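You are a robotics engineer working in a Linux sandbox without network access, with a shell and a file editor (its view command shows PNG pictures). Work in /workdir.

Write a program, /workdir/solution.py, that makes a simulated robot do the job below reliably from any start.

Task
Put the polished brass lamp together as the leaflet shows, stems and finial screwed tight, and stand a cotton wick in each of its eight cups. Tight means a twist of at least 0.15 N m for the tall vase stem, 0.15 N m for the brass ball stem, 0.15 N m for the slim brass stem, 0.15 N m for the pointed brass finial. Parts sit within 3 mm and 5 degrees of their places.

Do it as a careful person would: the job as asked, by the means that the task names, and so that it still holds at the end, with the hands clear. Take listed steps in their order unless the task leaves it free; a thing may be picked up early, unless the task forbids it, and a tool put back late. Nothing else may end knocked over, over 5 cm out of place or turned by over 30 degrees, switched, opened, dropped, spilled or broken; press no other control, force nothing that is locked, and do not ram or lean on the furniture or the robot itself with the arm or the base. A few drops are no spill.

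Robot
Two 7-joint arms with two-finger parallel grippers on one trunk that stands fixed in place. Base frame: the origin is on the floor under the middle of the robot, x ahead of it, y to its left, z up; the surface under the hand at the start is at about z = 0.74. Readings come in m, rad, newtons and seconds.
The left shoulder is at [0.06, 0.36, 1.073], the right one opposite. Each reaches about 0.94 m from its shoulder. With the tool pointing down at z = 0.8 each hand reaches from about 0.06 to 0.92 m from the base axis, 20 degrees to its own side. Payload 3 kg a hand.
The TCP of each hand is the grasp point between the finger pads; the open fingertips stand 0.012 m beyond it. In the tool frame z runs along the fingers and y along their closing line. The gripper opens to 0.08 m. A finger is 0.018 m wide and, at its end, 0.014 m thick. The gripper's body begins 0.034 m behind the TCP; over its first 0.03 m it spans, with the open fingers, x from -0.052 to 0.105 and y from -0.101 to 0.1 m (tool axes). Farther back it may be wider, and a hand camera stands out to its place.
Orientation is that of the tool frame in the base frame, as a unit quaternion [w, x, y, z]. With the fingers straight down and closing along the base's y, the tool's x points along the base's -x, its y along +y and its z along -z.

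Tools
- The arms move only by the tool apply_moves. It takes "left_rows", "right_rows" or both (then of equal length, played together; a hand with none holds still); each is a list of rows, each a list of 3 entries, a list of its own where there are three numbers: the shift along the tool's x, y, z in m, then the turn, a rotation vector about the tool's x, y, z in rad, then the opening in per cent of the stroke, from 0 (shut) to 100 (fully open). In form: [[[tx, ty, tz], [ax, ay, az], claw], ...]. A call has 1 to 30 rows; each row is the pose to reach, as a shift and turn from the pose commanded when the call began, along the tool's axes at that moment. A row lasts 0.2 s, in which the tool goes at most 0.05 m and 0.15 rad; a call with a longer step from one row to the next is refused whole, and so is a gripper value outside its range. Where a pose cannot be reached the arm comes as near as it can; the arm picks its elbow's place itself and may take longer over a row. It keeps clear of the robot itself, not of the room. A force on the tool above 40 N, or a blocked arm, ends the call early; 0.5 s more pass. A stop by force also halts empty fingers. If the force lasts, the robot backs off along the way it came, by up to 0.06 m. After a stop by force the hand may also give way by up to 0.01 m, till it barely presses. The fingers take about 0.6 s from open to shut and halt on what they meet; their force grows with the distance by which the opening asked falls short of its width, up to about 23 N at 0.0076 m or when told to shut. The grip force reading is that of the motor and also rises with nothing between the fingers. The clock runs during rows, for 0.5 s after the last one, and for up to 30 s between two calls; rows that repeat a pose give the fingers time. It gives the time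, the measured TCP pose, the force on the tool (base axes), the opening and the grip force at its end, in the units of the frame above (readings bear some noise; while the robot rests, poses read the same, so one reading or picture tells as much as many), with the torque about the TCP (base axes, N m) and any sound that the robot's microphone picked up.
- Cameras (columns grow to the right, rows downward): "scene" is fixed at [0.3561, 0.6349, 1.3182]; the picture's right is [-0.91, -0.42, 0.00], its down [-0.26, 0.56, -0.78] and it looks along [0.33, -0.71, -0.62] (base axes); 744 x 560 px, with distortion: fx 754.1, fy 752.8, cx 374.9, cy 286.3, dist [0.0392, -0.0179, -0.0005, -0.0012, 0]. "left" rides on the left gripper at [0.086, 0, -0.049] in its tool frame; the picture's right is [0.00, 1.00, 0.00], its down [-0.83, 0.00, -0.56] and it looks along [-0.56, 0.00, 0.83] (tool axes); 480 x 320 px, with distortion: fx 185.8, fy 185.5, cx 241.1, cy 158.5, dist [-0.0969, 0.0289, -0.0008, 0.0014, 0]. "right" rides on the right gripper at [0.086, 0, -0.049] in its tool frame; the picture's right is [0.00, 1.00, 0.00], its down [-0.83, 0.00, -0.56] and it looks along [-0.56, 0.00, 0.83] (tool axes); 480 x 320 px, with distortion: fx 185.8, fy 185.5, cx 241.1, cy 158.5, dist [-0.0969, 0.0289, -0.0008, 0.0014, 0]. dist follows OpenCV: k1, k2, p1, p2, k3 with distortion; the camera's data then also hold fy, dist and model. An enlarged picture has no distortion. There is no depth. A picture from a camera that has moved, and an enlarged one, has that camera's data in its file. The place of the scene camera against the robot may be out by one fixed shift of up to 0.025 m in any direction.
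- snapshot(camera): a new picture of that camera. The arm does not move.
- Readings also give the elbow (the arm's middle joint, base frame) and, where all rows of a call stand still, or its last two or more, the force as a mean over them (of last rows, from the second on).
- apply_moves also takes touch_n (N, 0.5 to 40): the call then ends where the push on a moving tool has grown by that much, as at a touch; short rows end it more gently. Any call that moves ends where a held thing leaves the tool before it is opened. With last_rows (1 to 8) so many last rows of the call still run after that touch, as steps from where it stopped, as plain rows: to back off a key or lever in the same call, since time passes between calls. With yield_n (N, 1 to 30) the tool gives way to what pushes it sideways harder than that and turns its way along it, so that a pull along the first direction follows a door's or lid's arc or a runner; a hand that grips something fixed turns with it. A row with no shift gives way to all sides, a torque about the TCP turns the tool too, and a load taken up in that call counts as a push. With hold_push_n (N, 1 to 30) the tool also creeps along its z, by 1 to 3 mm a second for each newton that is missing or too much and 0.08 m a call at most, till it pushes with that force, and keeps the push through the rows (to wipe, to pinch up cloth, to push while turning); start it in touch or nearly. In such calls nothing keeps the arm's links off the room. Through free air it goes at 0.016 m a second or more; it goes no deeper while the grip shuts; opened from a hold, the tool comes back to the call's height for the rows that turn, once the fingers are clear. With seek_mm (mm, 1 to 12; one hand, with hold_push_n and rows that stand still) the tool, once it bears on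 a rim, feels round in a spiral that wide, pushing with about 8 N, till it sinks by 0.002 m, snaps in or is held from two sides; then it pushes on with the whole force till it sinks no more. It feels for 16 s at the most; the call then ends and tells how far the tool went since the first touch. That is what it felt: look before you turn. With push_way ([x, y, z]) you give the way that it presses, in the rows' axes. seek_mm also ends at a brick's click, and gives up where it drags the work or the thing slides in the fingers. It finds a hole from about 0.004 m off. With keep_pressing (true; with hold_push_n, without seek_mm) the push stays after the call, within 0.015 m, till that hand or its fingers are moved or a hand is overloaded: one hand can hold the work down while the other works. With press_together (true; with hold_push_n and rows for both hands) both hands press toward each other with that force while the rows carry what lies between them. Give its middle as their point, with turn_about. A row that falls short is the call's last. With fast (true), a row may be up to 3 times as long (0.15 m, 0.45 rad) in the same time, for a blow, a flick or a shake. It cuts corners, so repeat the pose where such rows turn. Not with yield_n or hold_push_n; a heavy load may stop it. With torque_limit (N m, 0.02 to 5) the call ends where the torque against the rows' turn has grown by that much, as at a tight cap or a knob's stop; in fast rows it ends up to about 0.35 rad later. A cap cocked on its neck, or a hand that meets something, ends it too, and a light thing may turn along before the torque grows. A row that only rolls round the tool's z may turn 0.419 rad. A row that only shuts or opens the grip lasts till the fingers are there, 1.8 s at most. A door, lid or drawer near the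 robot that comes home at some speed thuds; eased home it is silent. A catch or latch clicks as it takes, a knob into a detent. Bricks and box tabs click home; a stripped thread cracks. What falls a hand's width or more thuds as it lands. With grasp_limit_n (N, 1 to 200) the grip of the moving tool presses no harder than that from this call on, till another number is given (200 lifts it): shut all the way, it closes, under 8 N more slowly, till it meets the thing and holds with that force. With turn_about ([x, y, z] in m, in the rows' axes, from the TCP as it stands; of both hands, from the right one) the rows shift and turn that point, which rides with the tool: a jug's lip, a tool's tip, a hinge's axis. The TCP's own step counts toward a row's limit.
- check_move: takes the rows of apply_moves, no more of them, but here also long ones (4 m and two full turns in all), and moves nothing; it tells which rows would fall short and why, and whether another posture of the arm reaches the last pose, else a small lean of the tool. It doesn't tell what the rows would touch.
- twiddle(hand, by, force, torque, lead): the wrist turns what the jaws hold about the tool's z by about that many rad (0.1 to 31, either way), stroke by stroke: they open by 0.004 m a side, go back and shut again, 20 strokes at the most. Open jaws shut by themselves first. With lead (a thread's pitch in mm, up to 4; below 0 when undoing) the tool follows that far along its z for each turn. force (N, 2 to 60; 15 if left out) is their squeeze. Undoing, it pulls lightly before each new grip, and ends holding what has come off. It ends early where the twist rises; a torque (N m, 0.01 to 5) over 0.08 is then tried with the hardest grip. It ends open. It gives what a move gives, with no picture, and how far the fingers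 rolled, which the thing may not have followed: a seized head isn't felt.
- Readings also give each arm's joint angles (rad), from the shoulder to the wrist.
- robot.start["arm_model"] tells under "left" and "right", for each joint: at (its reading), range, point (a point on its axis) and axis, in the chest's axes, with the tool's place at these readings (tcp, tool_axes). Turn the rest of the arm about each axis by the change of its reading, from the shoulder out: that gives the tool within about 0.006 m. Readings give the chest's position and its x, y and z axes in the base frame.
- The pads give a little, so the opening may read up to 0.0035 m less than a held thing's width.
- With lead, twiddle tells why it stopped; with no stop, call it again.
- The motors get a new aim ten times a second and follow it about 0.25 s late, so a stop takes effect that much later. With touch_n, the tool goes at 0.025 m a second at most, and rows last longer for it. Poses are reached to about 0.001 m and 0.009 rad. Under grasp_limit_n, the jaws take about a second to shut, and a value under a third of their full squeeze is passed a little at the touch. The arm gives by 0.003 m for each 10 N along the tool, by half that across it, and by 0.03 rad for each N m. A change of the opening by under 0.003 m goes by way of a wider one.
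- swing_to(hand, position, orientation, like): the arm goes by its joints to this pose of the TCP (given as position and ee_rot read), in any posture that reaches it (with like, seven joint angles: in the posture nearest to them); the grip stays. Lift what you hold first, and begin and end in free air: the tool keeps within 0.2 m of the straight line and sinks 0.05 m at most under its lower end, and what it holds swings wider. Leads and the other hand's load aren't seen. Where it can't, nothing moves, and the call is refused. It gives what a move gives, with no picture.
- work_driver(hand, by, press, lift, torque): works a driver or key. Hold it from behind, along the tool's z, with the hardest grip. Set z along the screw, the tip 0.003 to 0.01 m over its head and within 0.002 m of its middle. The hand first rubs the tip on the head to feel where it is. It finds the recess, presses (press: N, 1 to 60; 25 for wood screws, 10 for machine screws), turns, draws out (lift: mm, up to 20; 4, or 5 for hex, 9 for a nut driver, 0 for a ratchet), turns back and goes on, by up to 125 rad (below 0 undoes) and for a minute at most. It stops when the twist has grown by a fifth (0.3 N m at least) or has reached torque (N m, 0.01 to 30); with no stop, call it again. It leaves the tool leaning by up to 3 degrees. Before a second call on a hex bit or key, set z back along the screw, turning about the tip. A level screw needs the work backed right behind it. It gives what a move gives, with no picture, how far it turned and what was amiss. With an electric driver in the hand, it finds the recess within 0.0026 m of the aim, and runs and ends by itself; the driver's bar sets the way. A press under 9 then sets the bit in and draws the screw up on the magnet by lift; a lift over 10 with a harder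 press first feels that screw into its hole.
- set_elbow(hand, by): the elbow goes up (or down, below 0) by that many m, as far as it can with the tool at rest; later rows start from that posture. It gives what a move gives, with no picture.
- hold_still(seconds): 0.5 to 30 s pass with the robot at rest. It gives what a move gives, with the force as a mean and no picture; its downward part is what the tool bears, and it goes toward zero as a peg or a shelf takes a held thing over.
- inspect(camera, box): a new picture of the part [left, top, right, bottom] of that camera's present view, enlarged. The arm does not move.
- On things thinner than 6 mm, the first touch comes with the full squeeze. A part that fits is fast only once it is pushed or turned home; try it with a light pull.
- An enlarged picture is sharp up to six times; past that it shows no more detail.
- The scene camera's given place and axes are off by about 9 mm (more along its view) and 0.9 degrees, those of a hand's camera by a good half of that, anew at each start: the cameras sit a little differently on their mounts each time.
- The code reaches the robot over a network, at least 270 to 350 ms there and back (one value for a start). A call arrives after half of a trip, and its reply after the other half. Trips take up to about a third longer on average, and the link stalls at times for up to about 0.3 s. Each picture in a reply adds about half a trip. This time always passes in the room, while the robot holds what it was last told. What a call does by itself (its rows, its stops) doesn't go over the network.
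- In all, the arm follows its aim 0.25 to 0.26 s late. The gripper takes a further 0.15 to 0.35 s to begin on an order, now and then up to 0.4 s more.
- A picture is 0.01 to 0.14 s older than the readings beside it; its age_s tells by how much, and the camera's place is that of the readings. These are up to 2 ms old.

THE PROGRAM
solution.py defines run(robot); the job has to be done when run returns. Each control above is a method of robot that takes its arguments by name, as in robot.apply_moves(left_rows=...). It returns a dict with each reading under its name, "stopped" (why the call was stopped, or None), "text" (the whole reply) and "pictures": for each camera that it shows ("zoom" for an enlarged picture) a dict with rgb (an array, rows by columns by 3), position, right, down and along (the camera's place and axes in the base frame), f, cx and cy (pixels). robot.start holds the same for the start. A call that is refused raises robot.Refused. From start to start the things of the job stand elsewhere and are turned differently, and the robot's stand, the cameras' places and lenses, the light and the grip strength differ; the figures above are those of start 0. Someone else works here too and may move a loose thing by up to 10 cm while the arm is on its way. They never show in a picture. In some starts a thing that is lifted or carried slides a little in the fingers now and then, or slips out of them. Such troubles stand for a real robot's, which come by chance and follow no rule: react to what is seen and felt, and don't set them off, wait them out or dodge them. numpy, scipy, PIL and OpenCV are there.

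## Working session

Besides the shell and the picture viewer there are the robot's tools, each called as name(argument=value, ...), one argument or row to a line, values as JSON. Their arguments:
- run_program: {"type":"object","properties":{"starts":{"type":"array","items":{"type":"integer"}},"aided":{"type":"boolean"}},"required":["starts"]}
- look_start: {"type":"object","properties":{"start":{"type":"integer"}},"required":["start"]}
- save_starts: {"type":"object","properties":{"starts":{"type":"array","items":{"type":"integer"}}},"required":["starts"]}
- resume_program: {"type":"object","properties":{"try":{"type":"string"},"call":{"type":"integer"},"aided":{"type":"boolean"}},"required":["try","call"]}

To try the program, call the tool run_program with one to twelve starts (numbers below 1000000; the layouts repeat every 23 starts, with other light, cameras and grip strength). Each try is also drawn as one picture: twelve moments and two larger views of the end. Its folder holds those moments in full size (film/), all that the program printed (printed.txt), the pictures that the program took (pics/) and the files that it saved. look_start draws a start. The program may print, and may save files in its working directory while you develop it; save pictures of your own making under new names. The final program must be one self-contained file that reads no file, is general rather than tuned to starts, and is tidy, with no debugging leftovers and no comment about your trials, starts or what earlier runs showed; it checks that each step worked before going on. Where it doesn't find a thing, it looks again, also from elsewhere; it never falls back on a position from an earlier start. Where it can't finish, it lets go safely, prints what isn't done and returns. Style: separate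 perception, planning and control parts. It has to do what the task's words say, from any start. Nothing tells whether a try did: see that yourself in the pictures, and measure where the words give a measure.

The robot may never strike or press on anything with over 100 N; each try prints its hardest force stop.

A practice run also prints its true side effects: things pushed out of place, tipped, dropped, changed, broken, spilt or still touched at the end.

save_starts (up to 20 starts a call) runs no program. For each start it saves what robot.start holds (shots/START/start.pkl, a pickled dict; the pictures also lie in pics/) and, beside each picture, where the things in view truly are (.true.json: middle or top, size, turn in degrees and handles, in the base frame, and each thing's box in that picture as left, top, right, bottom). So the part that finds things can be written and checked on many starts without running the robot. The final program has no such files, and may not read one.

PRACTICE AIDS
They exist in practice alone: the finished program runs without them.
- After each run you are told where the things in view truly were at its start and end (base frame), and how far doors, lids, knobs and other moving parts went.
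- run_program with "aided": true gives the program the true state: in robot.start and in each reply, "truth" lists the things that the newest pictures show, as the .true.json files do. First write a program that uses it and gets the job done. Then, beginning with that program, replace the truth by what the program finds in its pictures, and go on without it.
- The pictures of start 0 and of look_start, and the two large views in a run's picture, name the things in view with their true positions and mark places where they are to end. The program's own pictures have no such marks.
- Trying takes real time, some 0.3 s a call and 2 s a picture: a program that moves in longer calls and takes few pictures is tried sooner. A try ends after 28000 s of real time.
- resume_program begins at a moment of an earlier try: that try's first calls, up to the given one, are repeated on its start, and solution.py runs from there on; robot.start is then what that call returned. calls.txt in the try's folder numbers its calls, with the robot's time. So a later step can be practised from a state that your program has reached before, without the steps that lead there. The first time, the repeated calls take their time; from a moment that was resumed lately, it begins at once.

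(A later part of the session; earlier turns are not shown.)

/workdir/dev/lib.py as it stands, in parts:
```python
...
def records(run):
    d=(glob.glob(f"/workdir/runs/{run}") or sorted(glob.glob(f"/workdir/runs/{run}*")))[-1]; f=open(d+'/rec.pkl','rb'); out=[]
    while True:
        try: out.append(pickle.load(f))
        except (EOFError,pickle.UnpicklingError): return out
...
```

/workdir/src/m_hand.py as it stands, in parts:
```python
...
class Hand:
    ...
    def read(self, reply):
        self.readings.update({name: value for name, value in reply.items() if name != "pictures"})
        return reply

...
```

```bash
cd /workdir && cat src/m_hand.py src/p_scout.py; cat dev/q9.py; cat dev/lib.py; cat dev/hook.py
```

```text
# --------------------------------------------------------------------------
# Control
# --------------------------------------------------------------------------

class Stopped(Trouble):
    """A move ended early, for a reason that was not asked for."""


class Shifted(Trouble):
    """A thing was found off its place, so that the plan for it no longer holds."""


class Lost(Trouble):
    """It is no longer known where a thing is."""

    def __init__(self, thing, reason):
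        super().__init__(f"the {thing.part.name} {reason}")
        self.thing = thing


class Missed(Lost):
    """The fingers did not get hold of a thing."""


class Hopeless(Trouble):
    """There is no use in trying again."""


class Hand:
    """One arm with its gripper and camera.

    Rows count from the commanded pose, which no reading gives, so the hand keeps an estimate of it: its aim.
    Its load is the thing that it holds, and its source the pose at which it took that. Its task is the pose at which it
    is to work, and its entry the pose above that.
    """

    def __init__(self, robot, side, readings):
        self.robot, self.side, self.readings = robot, side, readings
        self.arm = ARMS[side]
        self.camera = Camera()
        self.aim = self.pose
        self.doubt = MM
        self.opening = min(self.width, FULL_OPENING)
        self.load = self.hold = self.source = self.task = self.entry = None
        self.usual_posture = self.reading("joint angles")
        self.cramped = False
        self.lens = robot.snapshot(camera=side)["pictures"][side]
        self.lens_place = self.pose.inverse() @ View(self.lens, self.camera).stated

    def reading(self, name):
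        return self.readings[f"{self.side}_{name}"]

    @property
    def pose(self):
        w, x, y, z = self.reading("ee_rot")
        return Pose(np.array(self.reading("position"), float), Rotation.from_quat([x, y, z, w]).as_matrix())

    @property
    def width(self):
        return self.reading("grip_width")

    @property
    def held(self):
        """The load's pose in the tool's frame."""
        return self.hold.after

    def read(self, reply):
        self.readings.update({name: value for name, value in reply.items() if name != "pictures"})
        return reply

    def take_up(self, thing, hold, held):
        self.load, self.hold = thing, replace(hold, after=held)
        thing.pose = self.pose @ held

    def follow_load(self, stopped):
        """Keep the load's pose in step with the hand, as long as it is still there."""
        thing = self.load
        thing.pose = self.pose @ self.held
        if "left the tool" in stopped or (self.width < MM and not self.hold.thin):
            self.load, thing.pose = None, upright(*on_table(thing.middle), thing.pose.yaw)
            self.take_aim()
            raise Lost(thing, "has slipped out of the fingers")

    def settle_aim(self, travel, scatter):
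        """Draw the aim toward the measured pose, the more so the farther the hand has gone unchecked."""
        self.doubt = np.hypot(self.doubt, 0.1 * MM + 0.004 * travel)
        error = self.pose.at - self.aim.at
        twist = Rotation.from_matrix(self.pose.axes @ self.aim.axes.T).as_rotvec()
        if np.linalg.norm(error) > 5 * MM or np.linalg.norm(twist) > 0.03:
            return self.take_aim()
        gain = self.doubt ** 2 / (self.doubt ** 2 + scatter ** 2)
        self.aim = Pose(self.aim.at + gain * error, turn(0.2 * twist) @ self.aim.axes)
        self.doubt *= np.sqrt(1 - gain)

    def take_aim(self):
        self.aim, self.doubt = self.pose, MM

    def play(self, poses, **options):
        """Run one call through these poses, a row to each."""
        rows = []
        for pose in poses:
            step = self.aim.inverse() @ pose
            rows.append([step.at.tolist(), Rotation.from_matrix(step.axes).as_rotvec().tolist(),
                         float(np.clip(100 * self.opening / FULL_OPENING, 0, 100))])
        start = self.aim
        reply = self.read(self.robot.apply_moves(**{f"{self.side}_rows": rows}, **options))
        way = poses[-1].at - start.at
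        travel = np.linalg.norm(way)
        if reply["stopped"] and "as much as was asked" not in reply["stopped"]:
            self.take_aim()
        elif reply["stopped"]:
            self.aim = start.shifted(unit(way) * ((self.pose.at - start.at) @ unit(way)))
        else:
            self.aim = poses[-1]
            self.settle_aim(travel, 0.6 * MM if travel < 0.1 else 1.5 * MM)
        if self.load:
            self.follow_load(reply["stopped"] or "")
        return reply["stopped"]

    def move(self, *goals, pace=0.04):
        """Go through these poses in free air, easing in and out of each leg, and come to rest."""
        legs = []
        for start, goal in zip((self.aim, *goals), goals):
            legs += self.arm.legs(start, goal, pace)
        legs[-1] += [goals[-1]] * 2
        while legs:
            poses = legs.pop(0)
            while legs and len(poses) + len(legs[0]) <= MAX_ROWS:
                poses = poses + legs.pop(0)
            stopped = self.play(poses)
            if stopped:
                raise Stopped(stopped)
        if np.linalg.norm(self.pose.at - goals[-1].at) > 0.012:
            self.cramped = True
            raise Stopped("the hand fell short")

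    def way_to(self, goal, space):
        load = load_balls(self.load.part, self.held) if self.load else None
        return space.route(self.arm, self.aim, goal, max(self.opening, self.width), load)

    def unwind(self, space):
        """Take the hand up and aside as it is turned, and there swing the arm back into its usual posture."""
        clear = self.arm.rest.shifted(UP * 0.08)
        with suppress(Stopped):
            self.move(*self.way_to(Pose(clear.at, self.aim.axes), space))
        self.cramped = False
        if self.pose.at[2] > clear.at[2] - 0.06:
            x, y, z, w = Rotation.from_matrix(clear.axes).as_quat().tolist()
            self.read(self.robot.swing_to(hand=self.side, position=clear.at.tolist(), orientation=[w, x, y, z],
                                          like=list(self.usual_posture)))
            self.take_aim()

    def travel(self, goal, space, pace=0.04):
        """Go to this pose by a free way. A wrist that has flipped over and an elbow that has strayed are put right."""
        if self.cramped or (abs(self.reading("joint angles")[4]) > 1.7 and not self.load):
            self.unwind(space)
        self.move(*self.way_to(goal, space), pace=pace)
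        elbow = self.arm.joints(*stacked([self.pose]))[1][0]
        if np.linalg.norm(elbow - self.reading("elbow")) > 0.08:
            self.read(self.robot.set_elbow(hand=self.side, by=float(elbow[2] - self.reading("elbow")[2])))

    def enter(self, task, offset, space, pace=0.04):
        """Go to the pose from which the hand is to go down to a task."""
        self.task = task
        self.travel(task.shifted(offset), space, pace)
        self.entry = self.aim

    def withdraw(self, pace=0.015):
        """Rise straight to the height from which the hand went down."""
        if self.entry and self.entry.at[2] > self.aim.at[2] + 2 * MM:
            self.move(self.aim.shifted(UP * (self.entry.at[2] - self.aim.at[2])), pace=pace)
        self.task = self.entry = None

    def feel(self, goal, force, step=4 * MM):
        """Go slowly to this pose. Tells whether the hand met something on the way."""
        count = int(np.clip(np.ceil(np.linalg.norm(goal.at - self.aim.at) / step), 1, MAX_ROWS))
        stopped = self.play(self.arm.between(self.aim, goal, np.arange(1, count + 1) / count), touch_n=force)
        if stopped and "as much as was asked" not in stopped:
            raise Stopped(stopped)
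        return bool(stopped)

    def grip(self, opening, **options):
        self.opening = opening
        self.play([self.aim], **options)
        self.doubt = MM

    def twiddle(self, **options):
        """Turn what is between the fingers. Gives how far they rolled, and whether the twist rose as asked."""
        reply = self.read(self.robot.twiddle(hand=self.side, **options))
        self.opening = self.width
        self.take_aim()
        return abs(reply.get("fingers rolled", 0.0)), "torque asked" in (reply["stopped"] or "")

    def fingers(self):
        return Fingers(self.pose, self.width + 2 * MM, self.camera.margin)

    def tool_in(self, view):
        """Where the tool was when this picture was taken."""
        return view.stated @ self.lens_place.inverse()

    def view_of(self, picture):
        view = View(picture, self.camera, [self.fingers()])
        if self.load:
            self.load.pose = self.tool_in(view) @ self.held
        return view

    def look(self):
        """Take the whole picture."""
        view = self.view_of(self.robot.snapshot(camera=self.side)["pictures"][self.side])
        view.blockers += [Cover(view, [self.load])] if self.load else []
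        return view

    def preview(self, pose=None):
        """The view that the camera would have with the hand at this pose."""
        pose = pose or self.pose
        view = View(self.lens, self.camera, [replace(self.fingers(), tool=pose)])
        view.stated = pose @ self.lens_place
        return view

    def zoom(self, points, margin):
        """Take an enlarged picture of these points, with a margin in metres round them."""
        view = self.preview()
        points = np.reshape(points, (-1, 3))
        pixels = view.project(points)
        pad = margin * view.scale(points.mean(0))
        low, high = pixels.min(0) - pad, pixels.max(0) + pad
        half = view.size / 2 * np.clip(((high - low) / view.size).max(), 1 / 6.5, 1)
        middle = np.clip((low + high) / 2, half, view.size - half)
        box = [int(round(edge)) for edge in (*(middle - half), *(middle + half))]
        return self.view_of(self.robot.inspect(camera=self.side, box=box)["pictures"]["zoom"])

    def zoom_on(self, things, margin):
        corners = [thing.pose.outward(solid.rings(8).reshape(-1, 3)) for thing in things for solid in thing.part.solids]
        return self.zoom(np.concatenate(corners), margin)



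class Scout:
    """Takes the hands' cameras round the table and keeps the bench up to date. One hand rests while the other works."""

    def __init__(self, hands, bench):
        self.hands, self.bench = hands, bench

    def rest(self, hand):
        if np.linalg.norm(hand.aim.at - hand.arm.rest.at) > 0.01:
            hand.travel(hand.arm.rest, self.bench.space([hand.load]))

    def call(self, arm):
        """Send the other hand to its rest, and give this arm's hand."""
        for hand in self.hands.values():
            if hand.arm is not arm:
                self.rest(hand)
        return self.hands[arm.side]

    def open_stops(self, stops):
        """Those pairs of an arm and a tool pose at which there is room for the hand and its load."""
        def free(arm, pose):
            hand = self.hands[arm.side]
            load = load_balls(hand.load.part, hand.held) if hand.load else None
            return self.bench.space([hand.load]).room(arm, [pose], FULL_OPENING, load)[0] > 0.01

        return [(arm, pose) for arm, pose in stops if arm.ease([pose])[0] > 0.006 and free(arm, pose)]

    def go_to(self, arm, pose):
        """Bring a camera to a tool pose. Gives the hand, or None if there is no way."""
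        hand = self.call(arm)
        hand.opening = hand.opening if hand.load else FULL_OPENING
        try:
            hand.travel(pose, self.bench.space([hand.load]))
        except NoWay:
            return None
        return hand

    def visit(self, stops):
        """Go to each of these pairs of an arm and a tool pose that can be got to, and yield the hand there."""
        return filter(None, itertools.starmap(self.go_to, self.open_stops(stops)))

    def sweep(self, stops):
        return [hand.look() for hand in self.visit(stops)]

    def calibrate_from_afar(self, things):
        """Learn the cameras' mounts from enlarged pictures of the largest parts."""
        marks = sorted((thing for thing in things if thing.part not in (COLLAR, RING)),
                       key=lambda thing: -thing.part.radius)
        sightings = []
        for hand in self.visit([(arm, pose) for arm in list(ARMS.values())[::-1] for pose in calibration_posts(arm)]):
            view = hand.preview()
            seen = [mark for mark in marks if clearest([view], mark.pose.at, 1, 30)
                    and np.linalg.norm(mark.pose.at - view.pose.at) < 0.56]
            sightings += [(hand.zoom_on([mark], 0.02), mark) for mark in seen[:2]]
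        calibrate(sightings)

    def examine(self, guesses, stops):
        """Take an enlarged picture of each spot from the post that shows it best, and test what it may be."""
        space, stops = self.bench.space(), self.open_stops(stops)
        previews = [self.hands[arm.side].preview(pose) for arm, pose in stops]
        rounds = {}
        for things in guesses if stops else ():
            costs = [np.linalg.norm(view.pose.at - things[0].middle)
                     + 30 * max(0.012 - space.sees(view.pose.at, things[0]), 0)
                     + (not clearest([view], things[0].pose.at, 1)) for view in previews]
            rounds.setdefault(int(np.argmin(costs)), []).append(things)
        results = []
        for number in sorted(rounds):
            hand = self.go_to(*stops[number])
            for things in rounds[number] if hand else ():
                view = hand.zoom_on(things, 0.02)
                results.append([recognise(thing, view, self.bench.hiding(thing)) for thing in things])
        return results

    def examine_wicks(self, spots, stops, fallen):
        """Add those of the missing wicks to the bench that are at these spots."""
        count = self.bench.missing.count(WICK)
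        guesses = [[Thing(WICK, pose) for pose in postures(WICK, spot, fallen)] for spot in spots]
        known = [thing for thing in self.bench.things if thing.part is WICK]
        self.bench.loose += surest_wicks(self.examine(guesses, stops), known)[:count]

    def search(self, stops, fallen, views=None):
        """Look from these posts for the missing parts, on the table where no known thing stands."""
        bench, views = self.bench, views or self.sweep(stops)
        for view in views:
            view.blockers += [*bench.clutter.boards, Cover(view, bench.things)]

        def allowed(spot):
            return not covered(spot, bench.things) and all(board.distance(spot) > 0 for board in bench.clutter.boards)

        kinds = [part for part in BRASS_PARTS if part in bench.missing]
        guesses = [[thing for score, thing in options[:20 if fallen else 3] if score > options[0][0] - 0.2]
                   for options in guess_brass(views, kinds, fallen) if allowed(options[0][1].pose.at)]
        bench.loose += [thing for _, thing in share_out(self.examine(guesses, stops), 0.45)]
        count = bench.missing.count(WICK)
< truncated lines 333-358 >
...all parts."""
        bench, stops = self.bench, all_posts()
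        for hand in self.hands.values():
            hand.move(Pose(on_table(hand.aim.at) + UP * (hand.arm.rest.at[2] - TABLE_Z), hand.aim.axes))
        views = self.sweep(stops)
        for hand in self.hands.values():
            hand.camera.learn_grey([view for view in views if view.camera is hand.camera])
        self.calibrate_from_afar([thing for _, thing in share_out(guess_brass(views, BRASS_PARTS), 0.5)])
        points, brightness = stereo_points(views), bright_table(views)
        bench.clutter = Clutter.mapped(points[points[:, 2] > TABLE_Z + 0.115], brightness, [])
        self.search(stops, False, views)
        for yaw, offset in ((-0.7, 0.05), (0.7, -0.03)):
            if bench.missing:
                self.search(all_posts(yaw, offset), False)
        if FOOT in bench.missing:
            raise Trouble("the lamp foot was not found")
        bench.clutter = Clutter.mapped(points, brightness, bench.loose)
        bench.extent = np.array([thing.pose.at[:2] for thing in bench.loose])
        bench.lamp.parts = [thing for thing in bench.loose if thing.part is FOOT]
        bench.forget(bench.lamp.parts[0])

    def confirm(self, thing):
        """Look at a thing from up to two sides. Tells whether it is about where it was thought to be, and notes where."""
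        may_have_fallen = thing.part.balance and thing not in self.bench.lamp.parts
        for hand in self.visit(self.bench.vantages(thing, 2)):
            pose, support = locate(thing, hand.zoom_on([thing], 0.025), 0.02, self.bench.hiding(thing))
            note("confirm", thing, pose, support)
            if support > enough(thing.part) + (0.2 if may_have_fallen else 0.08):
                self.bench.place(thing, pose)
                return True
        return False

    def find_lamp(self):
        """Find the lamp anew, from high above. It is the largest brass thing that is not known to be something else."""
        bench, foot = self.bench, self.bench.lamp.parts[0]
        views = self.sweep([(arm, pose.shifted(UP * 0.07)) for arm, pose in all_posts()])
        for view in views:
            view.blockers += [*bench.clutter.boards, Cover(view, bench.loose)]
        for spot, _ in sorted(brass_spots(views), key=lambda found: -found[1])[:3]:
            nearest = sorted(views, key=lambda view: apart(view.pose.at, spot))[:5]
            bench.place(foot, best_match(FOOT, [Pose(spot)], nearest, 0.03)[1])
            if self.confirm(foot) or self.confirm(bench.lamp.stem):
                return
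        raise Hopeless("the lamp was not found again")

    def find_on_stud(self, thing):
        """See whether the lamp's next part has dropped onto the stud. If it has, it counts as put on."""
        bench, lamp, before = self.bench, self.bench.lamp, thing.pose
        if thing.part is not lamp.next_part or apart(before.at, lamp.seat) > 0.06:
            return False
        thing.pose = upright(*lamp.perch(thing.part), before.yaw)
        sightings = [locate(thing, hand.zoom_on([thing], 0.01), 3 * MM, bench.hiding(thing))
                     for hand in self.visit(bench.vantages(thing, 2))]
        note("stud", *itertools.chain(*sightings))
        if sightings and all(support > enough(thing.part) and apart(pose.at, lamp.seat) < 4 * MM
                             for pose, support in sightings):
            bench.put_on(thing, sightings[-1][0].yaw)
            return True
        thing.pose = before
        return False

    def find_again(self, thing):
        """Find a thing that is not where it was. What is thought to be on the lamp stays so unless it turns up elsewhere."""
        bench, lamp = self.bench, self.bench.lamp
        if thing in lamp.parts:
            self.find_lamp()
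        if thing is lamp.parts[0] or self.find_on_stud(thing) or self.confirm(thing) or thing in lamp.parts[:-1]:
            return
        before = Lamp(list(lamp.parts), dict(lamp.wicks))
        lamp.parts = [other for other in lamp.parts if other is not thing]
        bench.forget(thing)
        count = bench.missing.count(thing.part)
        self.search_on(thing.pose.at, True)
        if bench.missing.count(thing.part) == count:
            lamp.parts, lamp.wicks = before.parts, before.wicks
exec(open('/workdir/dev/lib.py').read())
run,a,b,name=sys.argv[1],int(sys.argv[2]),int(sys.argv[3]),sys.argv[4]; near=np.array([float(x) for x in sys.argv[5:]])
R=records(run)
for n in range(a,b+1):
    r=R[n][2]
    if isinstance(r,dict) and r.get('truth'):
        T=[t for t in r['truth'] if name in t['name'] and (not len(near) or np.hypot(*(np.array(t['centre'][:2])-near))<.03)]
        print(n,R[n][0][:5],[(t['centre'],t['foot_top_z'],t['yaw'],t.get('tilt')) for t in T])
import sys,pickle,glob,os
for f in sorted(glob.glob('/workdir/src/*.py')): exec(compile(open(f).read(),f,'exec'))
from PIL import Image,ImageDraw
np.set_printoptions(precision=4,suppress=True,linewidth=160)
BYNAME={'brass lamp foot':FOOT,'brass bell collar':COLLAR,'flat brass ring':RING,'five-cup oil dish':DISH5,'three-cup oil dish':DISH3,'cotton wick':WICK,'tall vase stem':VASE,'brass ball stem':BALL,'slim brass stem':SLIM,'pointed brass finial':FINIAL}
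def tpose(t): return upright(t['centre'][0],t['centre'][1],t['foot_top_z'][0],np.radians(t['yaw']))
def overlay(view,models,k=1,col=(0,255,255)):
    im=cv2.resize(view.rgb,None,fx=k,fy=k,interpolation=cv2.INTER_CUBIC) if k!=1 else view.rgb.copy()
    for m in models:
        p,n,l=m.edges(view,[o for o in models if o is not m]); px=(view.project(m.pose.outward(p))+.5)*k-.5
        for q,li in zip(px,l): cv2.circle(im,tuple(np.round(q*8).astype(int)),6,col if li else (255,0,255),-1,cv2.LINE_AA,3)
    return im
def sheet(ims,nc=3,name='sheet',labels=None):
    h=max(i.shape[0] for i in ims); w=max(i.shape[1] for i in ims)
    S=Image.new('RGB',(w*nc,h*((len(ims)+nc-1)//nc)))
    for k,i in enumerate(ims):
        if i.ndim==2: i=np.dstack([np.clip(i*255,0,255).astype(np.uint8)]*3)
        a=Image.fromarray(i)
        if labels: ImageDraw.Draw(a).text((3,3),str(labels[k]),fill=(0,255,0))
        S.paste(a,(k%nc*w,k//nc*h))
    S.save(f'/workdir/tmp/{name}.png')
def load9(s):
    S=pickle.load(open(f'/workdir/runs/009_start{s}/shots.pkl','rb'))
    cams={c:Camera() for c in SIDES}
    for x in S[1:]:
        st=x["st"];c=x["cam"];q=st[c+"_ee_rot"]
        x["view"]=View(x["pic"],cams[c],[Fingers(Pose(np.array(st[c+"_position"]),Rotation.from_quat(q[1:]+q[:1]).as_matrix()),0.08,0.006)])
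    for c in SIDES:
        px=np.concatenate([x['pic']['rgb'][:150,100:380].reshape(-1,3) for x in S[1:] if x['cam']==c and x['tag']=='survey']).astype(float)
        px=px[(px.sum(1)>90)&(px.sum(1)<400)]
        g=np.median(px/px.mean(1,keepdims=True),0); cams[c].grey=g.astype(np.float32)
    return S[0]['truth'],S[1:],cams
def records(run):
    d=(glob.glob(f"/workdir/runs/{run}") or sorted(glob.glob(f"/workdir/runs/{run}*")))[-1]; f=open(d+'/rec.pkl','rb'); out=[]
    while True:
        try: out.append(pickle.load(f))
        except (EOFError,pickle.UnpicklingError): return out
def unpack(r):
    if isinstance(r,dict) and r.get('pictures'): r=dict(r,pictures={k:dict(p,rgb=cv2.imdecode(p['rgb'],1)) for k,p in r['pictures'].items()})
    return r
def rviews(run,cams=None):
    cams=cams or {c:Camera() for c in SIDES}; rd={}; out=[]
    for n,(name,kw,r,tag) in enumerate(records(run)):
        if isinstance(r,str): continue
        rd.update({k:v for k,v in r.items() if k!='pictures'})
        if name in('snapshot','inspect') and kw['camera']!='scene':
            c=kw['camera']; q=rd[c+'_ee_rot']; tool=Pose(np.array(rd[c+'_position']),Rotation.from_quat(q[1:]+q[:1]).as_matrix())
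            v=View(list(unpack(r)['pictures'].values())[0],cams[c],[Fingers(tool,rd[c+'_grip_width']+.002)])
            v.tag,v.n,v.side,v.tool,v.truth=tag,n,c,tool,r.get('truth'); out.append(v)
    return out,cams
def cal9(s):
    T,S,cams=load9(s)
    th={t['name']:Thing(BYNAME[t['name']],tpose(t)) for t in T if 'wick' not in t['name']}
    sg=[(x['view'],th[x['tag'].split(' ',1)[1]]) for x in S if x['tag'].startswith(('zoom','cal')) and 'wick' not in x['tag']]
    return T,S,cams,th,calibrate(sg,.74)
def topview(P,tb=.74,k=2.):
    im=np.zeros((int(880/k),int(1400/k),3),np.uint8); P=P[np.argsort(P[:,2])]
    h=np.clip((P[:,2]-tb)/.32,0,1); c=cv2.applyColorMap((h*255).astype(np.uint8)[:,None],cv2.COLORMAP_TURBO)[:,0,::-1]
    r=np.clip(((1.12-P[:,0])*1000/k).astype(int),0,im.shape[0]-1); q=np.clip(((.7-P[:,1])*1000/k).astype(int),0,im.shape[1]-1)
    im[r,q]=c
    return im
class Replay:
    class Refused(Exception): pass
    def __init__(s,run):
        s.R=records(run); s.start=unpack(s.R[0][2]); s.n=0; s.truth=s.start.get('truth'); s.tag=''
    def __getattr__(s,name):
        if name.startswith('_'): raise AttributeError(name)
        def call(**kw):
            s.n+=1
            if s.n>=len(s.R): raise EOFError('replay ended')
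            n,k,r,_=s.R[s.n]
            if n!=name: raise EOFError(f'replay diverged at {s.n}: {n} vs {name}')
            if isinstance(r,str): raise s.Refused(r)
            return unpack(r)
        return call
def log(*a): pass
PN={p.name:p for p in BRASS_PARTS+(WICK,)}
def part_named(n): return PN[n]
import copyreg; copyreg.pickle(Part,lambda p:(part_named,(p.name,)))
def keepof(s): return pickle.load(open(f'/workdir/tmp/k{s}.pkl','rb'))
def note(*a): pass
import io,zlib
class Loader(pickle.Unpickler):
    def persistent_load(s,p):
        k,n=p
        return {'class':lambda:globals()[n],'part':lambda:PN[n],'arm':lambda:ARMS[n],'robot':lambda:globals().get('ROBOT'),'none':lambda:None}[k]()
def checkpoint(run,n=None):
    d=sorted(glob.glob(f"/workdir/runs/{run}"))[-1]; ns=sorted(int(f.split('/ck')[-1][:-2]) for f in glob.glob(d+'/ck*.z'))
    n=ns[0] if n is None else ns[n] if n<0 else n
    job=Loader(io.BytesIO(zlib.decompress(open(f'{d}/ck{n}.z','rb').read()))).load(); c=job.bench.clutter; c.__init__(c.heights,c.open_table==0,getattr(c,'boards',())); return job
def benchmap(b,k=3,site=None):
    h=b.clutter.heights; im=cv2.applyColorMap((np.clip(h/.3,0,1)*255).astype(np.uint8),cv2.COLORMAP_TURBO)[...,::-1].copy(); im[h==0]=40; im[(h==0)&(b.clutter.open_table==0)]=110
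    im=cv2.resize(im[::-1,::-1],None,fx=k,fy=k,interpolation=cv2.INTER_NEAREST); H,W=h.shape
    px=lambda p:(int((W-.5-(p[1]-AREA[0,1])/.005)*k),int((H-.5-(p[0]-AREA[0,0])/.005)*k))
    for t in b.loose+b.lamp.parts[:1]: cv2.circle(im,px(t.pose.at),int(t.part.radius/.005*k),(255,255,255) if t.part is WICK else (255,200,0),-1 if t.part is WICK else 1)
    for a in ARMS.values(): cv2.circle(im,px(a.shoulder),int(.79/.005*k),(0,120,0),1)
    if site is not None: cv2.circle(im,px(site),int(.068/.005*k),(255,0,255),1)
    return im[:,int(10*k):-int(10*k)]

# ---- dev hook ----
import pickle as _pk, time as _tm, traceback as _tb, os as _os, io as _io, zlib as _zl
_LOG=open('log.txt','w'); _REC=open('rec.pkl','wb')
def log(*a):
    print(*a,file=_LOG); _LOG.flush()
def _fmt(a):
    if isinstance(a,Thing): return a.part.name.replace(' ','_')+str((a.pose.at*1000).round(1))
    if isinstance(a,Pose): return 'P'+str((a.at*1000).round(1))+str(np.degrees(Rotation.from_matrix(a.axes if a.axes[2,2]>0 else FINGERS_DOWN@a.axes).as_rotvec()).round(1))
    if isinstance(a,np.ndarray): return str((a*1000).round(2))
    if isinstance(a,float): return '%.4g'%a
    return str(a)
def note(*a): log('>',*map(_fmt,a))
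np.set_printoptions(suppress=True)
def _pack(r):
    r=dict(r)
    if r.get('pictures'): r['pictures']={k:dict(p,rgb=cv2.imencode('.png',p['rgb'],[cv2.IMWRITE_PNG_COMPRESSION,1])[1]) for k,p in r['pictures'].items()}
    return r
class _Rec:
    def __init__(s,robot):
        s._r=robot; s.start=robot.start; s.Refused=robot.Refused; s.n=0; s.truth=robot.start.get('truth'); s.tag=''
        _pk.dump(('start',{},_pack(robot.start),''),_REC)
    def __getattr__(s,name):
        def call(**kw):
            s.n+=1
            try: r=getattr(s._r,name)(**kw)
            except s.Refused as e:
                log(s.n,name,'REFUSED',e); _pk.dump((name,kw,str(e),s.tag),_REC); _REC.flush(); raise
            _pk.dump((name,kw,_pack(r),s.tag),_REC); _REC.flush()
            if r.get('truth'): s.truth=r['truth']
            side=kw.get('hand') or ('left' if 'left_rows' in kw else 'right')
            o={k:v for k,v in kw.items() if not k.endswith('rows')}
            if 'time' in r and name not in('snapshot','inspect'):
                g=lambda k:r[side+'_'+k]
                ex=[l for l in r['text'].split('\n') if not l.startswith(('time','left_','right_','chest','truth')) and 'joints allow' not in l]
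                log(f"#{s.n} {r['time']:.0f}s {name[:5]} {side[0]} n{len(kw.get(side+'_rows',[]))}",g('position'),'F',g('ft_force'),'w',g('grip_width'),g('grip_force'),o or '',[e[:110] for e in ex] or '')
            else: log(f"#{s.n} {name}")
            return r
        return call
class _Saver(_pk.Pickler):
    def persistent_id(s,o):
        if isinstance(o,type) and globals().get(o.__name__) is o and o.__module__==__name__: return ('class',o.__name__)
        if isinstance(o,Part): return ('part',o.name)
        if isinstance(o,Arm): return ('arm',o.side)
        if isinstance(o,_Rec): return ('robot',0)
        if isinstance(o,View): return ('none',0)
class _Loader(_pk.Unpickler):
    def persistent_load(s,p):
        k,n=p
        return {'class':lambda:globals()[n],'part':lambda:next(q for q in (*BRASS_PARTS,WICK) if q.name==n),'arm':lambda:ARMS[n],'robot':lambda:globals().get('ROBOT'),'none':lambda:None}[k]()
def _load(path): return _Loader(_io.BytesIO(_zl.decompress(open(path,'rb').read()))).load()
_step=Job.step; _SAVED=[-1]
def _saving_step(job):
    if ROBOT.n!=_SAVED[0]:
        _SAVED[0]=ROBOT.n; b=_io.BytesIO(); c=job.bench.clutter; f=c.field; c.field=None
        _Saver(b).dump(job); c.field=f; open(f'ck{ROBOT.n}.z','wb').write(_zl.compress(b.getvalue(),1))
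        log('== checkpoint',ROBOT.n,'cpu %.0f'%_tm.process_time())
    return _step(job)
Job.step=_saving_step
_recover=Job.recover; _SEEN=Counter()
def _counting(job,t):
    k=str(t)[:40]; _SEEN[k]+=1
    _recover(job,t)
    if _SEEN[k]>=(8 if 'wick' in k else 5): raise Hopeless('DEV: loop '+k)
Job.recover=_counting
def _restore(path):
    job=_load(path); c=job.bench.clutter; c.__init__(c.heights,c.open_table==0,c.boards); return job
_run=run
def run(robot):
    global ROBOT
    ROBOT=_Rec(robot); t=_tm.process_time()
    log('can read workdir',_os.path.exists('/workdir/NOTES.md'),_os.getcwd())
    try:
        if globals().get('RESUME'):
            ROBOT.n=int(RESUME.split('/ck')[-1][:-2]); j=_restore(RESUME); globals().get('TWEAK',lambda j:0)(j); j.build(); j.stand_clear(); print(j.undone())
        else: _run(ROBOT)
    except Exception:
        log(_tb.format_exc()); print('CRASH',_tb.format_exc()[-200:])
    log('cpu',_tm.process_time()-t)
```

```bash
cd /workdir && ls runs/018_start7 | head -30; ls runs/018_start7/film | head -20; cat runs/018_start7/printed.txt | tail -30; cat > dev/q10.py <<'E'
exec(open('/workdir/dev/lib.py').read())
R=records(sys.argv[1])
for n in range(len(R)-1,0,-1):
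    r=R[n][2]
    if isinstance(r,dict) and r.get('truth'):
        for t in r['truth']: print(t)
        break
E
python dev/q10.py 018_start7; grep -nE "^> (SHIFT|TROUBLE|PART|WICK|screwed|wick)" runs/018_start7/log.txt
```

```text
calls.txt
ck132.z
ck150.z
ck156.z
ck183.z
ck201.z
ck219.z
ck236.z
ck253.z
ck274.z
ck298.z
ck308.z
ck335.z
ck359.z
ck369.z
ck392.z
ck413.z
ck433.z
ck454.z
ck474.z
ck494.z
ck505.z
ck508.z
ck528.z
ck538.z
ck542.z
ck550.z
ck557.z
ck564.z
ck566.z
00_0s.png
01_50s.png
02_89s.png
03_183s.png
04_303s.png
05_431s.png
06_735s.png
07_1020s.png
08_1259s.png
09_1572s.png
10_1879s.png
11_2262s.png
The lamp is together and has a wick in each cup.
{'name': 'brass lamp foot', 'centre': [0.63, -0.007, 0.778], 'size': [0.136, 0.136, 0.076], 'yaw': 5.0, 'tilt': 0, 'foot_top_z': [0.74, 0.816]}
{'name': 'brass bell collar', 'centre': [0.63, -0.008, 0.795], 'size': [0.056, 0.056, 0.02], 'yaw': 17.0, 'tilt': 0, 'foot_top_z': [0.785, 0.805]}
{'name': 'flat brass ring', 'centre': [0.63, -0.006, 0.877], 'size': [0.056, 0.056, 0.014], 'yaw': -17.0, 'tilt': 0, 'foot_top_z': [0.87, 0.884]}
{'name': 'five-cup oil dish', 'centre': [0.624, -0.007, 0.938], 'size': [0.147, 0.142, 0.028], 'yaw': -84.0, 'tilt': 0, 'foot_top_z': [0.924, 0.952]}
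{'name': 'three-cup oil dish', 'centre': [0.635, 0.003, 1.028], 'size': [0.107, 0.097, 0.028], 'yaw': 154.0, 'tilt': 0, 'foot_top_z': [1.014, 1.042]}
{'name': 'cotton wick', 'centre': [0.603, 0.051, 0.956], 'size': [0.019, 0.018, 0.035], 'yaw': 95.0, 'tilt': 0, 'foot_top_z': [0.939, 0.974]}
{'name': 'cotton wick', 'centre': [0.65, 0.033, 1.046], 'size': [0.019, 0.018, 0.035], 'yaw': 57.0, 'tilt': 0, 'foot_top_z': [1.029, 1.064]}
{'name': 'cotton wick', 'centre': [0.674, 0.037, 0.956], 'size': [0.019, 0.018, 0.035], 'yaw': 95.0, 'tilt': 0, 'foot_top_z': [0.939, 0.974]}
{'name': 'cotton wick', 'centre': [0.585, -0.011, 1.046], 'size': [0.019, 0.018, 0.035], 'yaw': 72.0, 'tilt': 0, 'foot_top_z': [1.029, 1.064]}
{'name': 'cotton wick', 'centre': [0.682, -0.037, 0.956], 'size': [0.019, 0.018, 0.035], 'yaw': -27.0, 'tilt': 0, 'foot_top_z': [0.939, 0.974]}
{'name': 'cotton wick', 'centre': [0.617, -0.067, 0.956], 'size': [0.019, 0.018, 0.035], 'yaw': 40.0, 'tilt': 0, 'foot_top_z': [0.939, 0.974]}
{'name': 'cotton wick', 'centre': [0.656, -0.045, 1.046], 'size': [0.019, 0.018, 0.035], 'yaw': -53.0, 'tilt': 0, 'foot_top_z': [1.029, 1.064]}
{'name': 'cotton wick', 'centre': [0.568, -0.012, 0.956], 'size': [0.019, 0.018, 0.035], 'yaw': -5.0, 'tilt': 0, 'foot_top_z': [0.939, 0.974]}
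{'name': 'tall vase stem', 'centre': [0.63, -0.007, 0.85], 'size': [0.037, 0.036, 0.09], 'yaw': -171.0, 'tilt': 0, 'foot_top_z': [0.805, 0.895]}
{'name': 'brass ball stem', 'centre': [0.63, -0.007, 0.923], 'size': [0.044, 0.043, 0.079], 'yaw': -39.0, 'tilt': 0, 'foot_top_z': [0.884, 0.963]}
{'name': 'slim brass stem', 'centre': [0.63, -0.007, 1.002], 'size': [0.03, 0.029, 0.101], 'yaw': -51.0, 'tilt': 0, 'foot_top_z': [0.952, 1.053]}
135:> SHIFT cotton_wick[735.5   8.6 740. ] left 0 0.0185 1.028 [600. 230. 740.]
162:> SHIFT cotton_wick[730.1 -66.2 740. ] right 0 0.0185 0.433 [ 620. -230.  740.]
170:> TROUBLE Lost the cotton wick is not where it was
203:> SHIFT cotton_wick[787.9 -16.3 740. ] right 0.2 0.0185 1.046 [ 620. -230.  740.]
230:> SHIFT cotton_wick[ 877.6 -298.5  740. ] right -0.15 0.006 4.365 [ 620. -300.  740.]
257:> SHIFT ball_stem[ 730.8 -436.3  740. ] right -0.2 0.032 1.673 [ 590. -360.  740.]
283:> SHIFT lamp_foot[612.4 -46.  740. ] right 0 0.012 0.394 [630. -10. 740.]
309:> PART bell_collar[411.6  51.5 740. ] left 0.3935
343:> PART tall_vase_stem[591.9 171.9 740. ] left 0.3775
389:> screwed tall_vase_stem[630.8  -6.4 805. ] True True
395:> PART flat_ring[ 472.4 -276.9  740. ] right 0.48
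437:> PART ball_stem[ 590.8 -361.   740. ] right 0.4812
483:> screwed ball_stem[629.2  -8.  884. ] True True
489:> PART five-cup_dish[717.  185.7 740. ] left 0.4358
526:> WICK cotton_wick[487.8   8.7 740. ] left 0.2 0.8673
559:> wick 0.0002791 0.01741
561:> WICK cotton_wick[471.4  53.8 740. ] left 0 0.3459
593:> wick 0.0006907 0.001749
595:> WICK cotton_wick[ 540.7 -180.8  740. ] right 0 0.5688
628:> wick 0.0001875 0.01183
630:> WICK cotton_wick[ 740.9 -169.5  744. ] right -0.4 1.155
662:> wick 8.967e-05 0.007299
664:> WICK cotton_wick[ 622.4 -229.6  740. ] right 0 0.4529
696:> wick 0.001562 0.01682
698:> PART slim_stem[790.  342.8 740. ] left 0.4284
714:> TROUBLE Lost the slim stem has slipped out of the fingers
722:> PART slim_stem[790.7 342.9 740. ] left 0.4287
762:> screwed slim_stem[629.1  -6.2 952. ] True True
779:> wick 0.003889 0.01145
783:> wick 0.003772 0.005139
787:> wick 0.003593 0.005453
793:> wick 0.003499 0.01093
797:> wick 0.004227 0.02679
801:> wick 0.003308 0.008984
809:> wick 0.003796 0.008066
813:> wick 0.002728 0.007132
818:> wick 0.0005892 0.003646
823:> wick 0.001593 0.003127
825:> WICK cotton_wick[676.2  36.9 939.2] left -0.2 1.202
861:> wick 0.0006324 0.01117
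863:> WICK cotton_wick[602.   51.2 939.2] left 0.4 0.9931
894:> TROUBLE Trouble the wick does not go into its cup
910:> WICK cotton_wick[671.  216.4 740. ] left -0.2 1.062
944:> wick 0.001604 0.007411
946:> PART three-cup_dish[456.8 188.2 740. ] left 0.4136
979:> PART finial[ 554.5 -249.8  740. ] right 0.3593
1029:> screwed finial[ 628.6   -8.1 1042. ] True True
1043:> WICK cotton_wick[599.6 231.1 740. ] left -0.2 0.8349
1078:> wick 0.0004696 0.00988
1080:> WICK cotton_wick[ 618.7 -300.6  740. ] right -0.2 0.9049
1115:> wick 0.001904 0.01072
1117:> WICK cotton_wick[ 800.2 -317.1  740. ] right -0.2 1.596
1150:> wick 0.001332 0.008395
1163:> wick 0.0004576 0.003563
1168:> wick 0.0004256 0.00432
1173:> wick 0.001914 0.01084
1179:> wick 0.004538 0.01514
1183:> wick 0.004089 0.009654
1187:> wick 0.004517 0.01001
1192:> wick 0.002673 0.007123
1197:> wick 0.000406 0.0074
1205:> wick 0.003373 0.005536
1209:> wick 0.00158 0.003731
1214:> wick 0.004108 0.02399
1218:> wick 0.001226 0.01572
```

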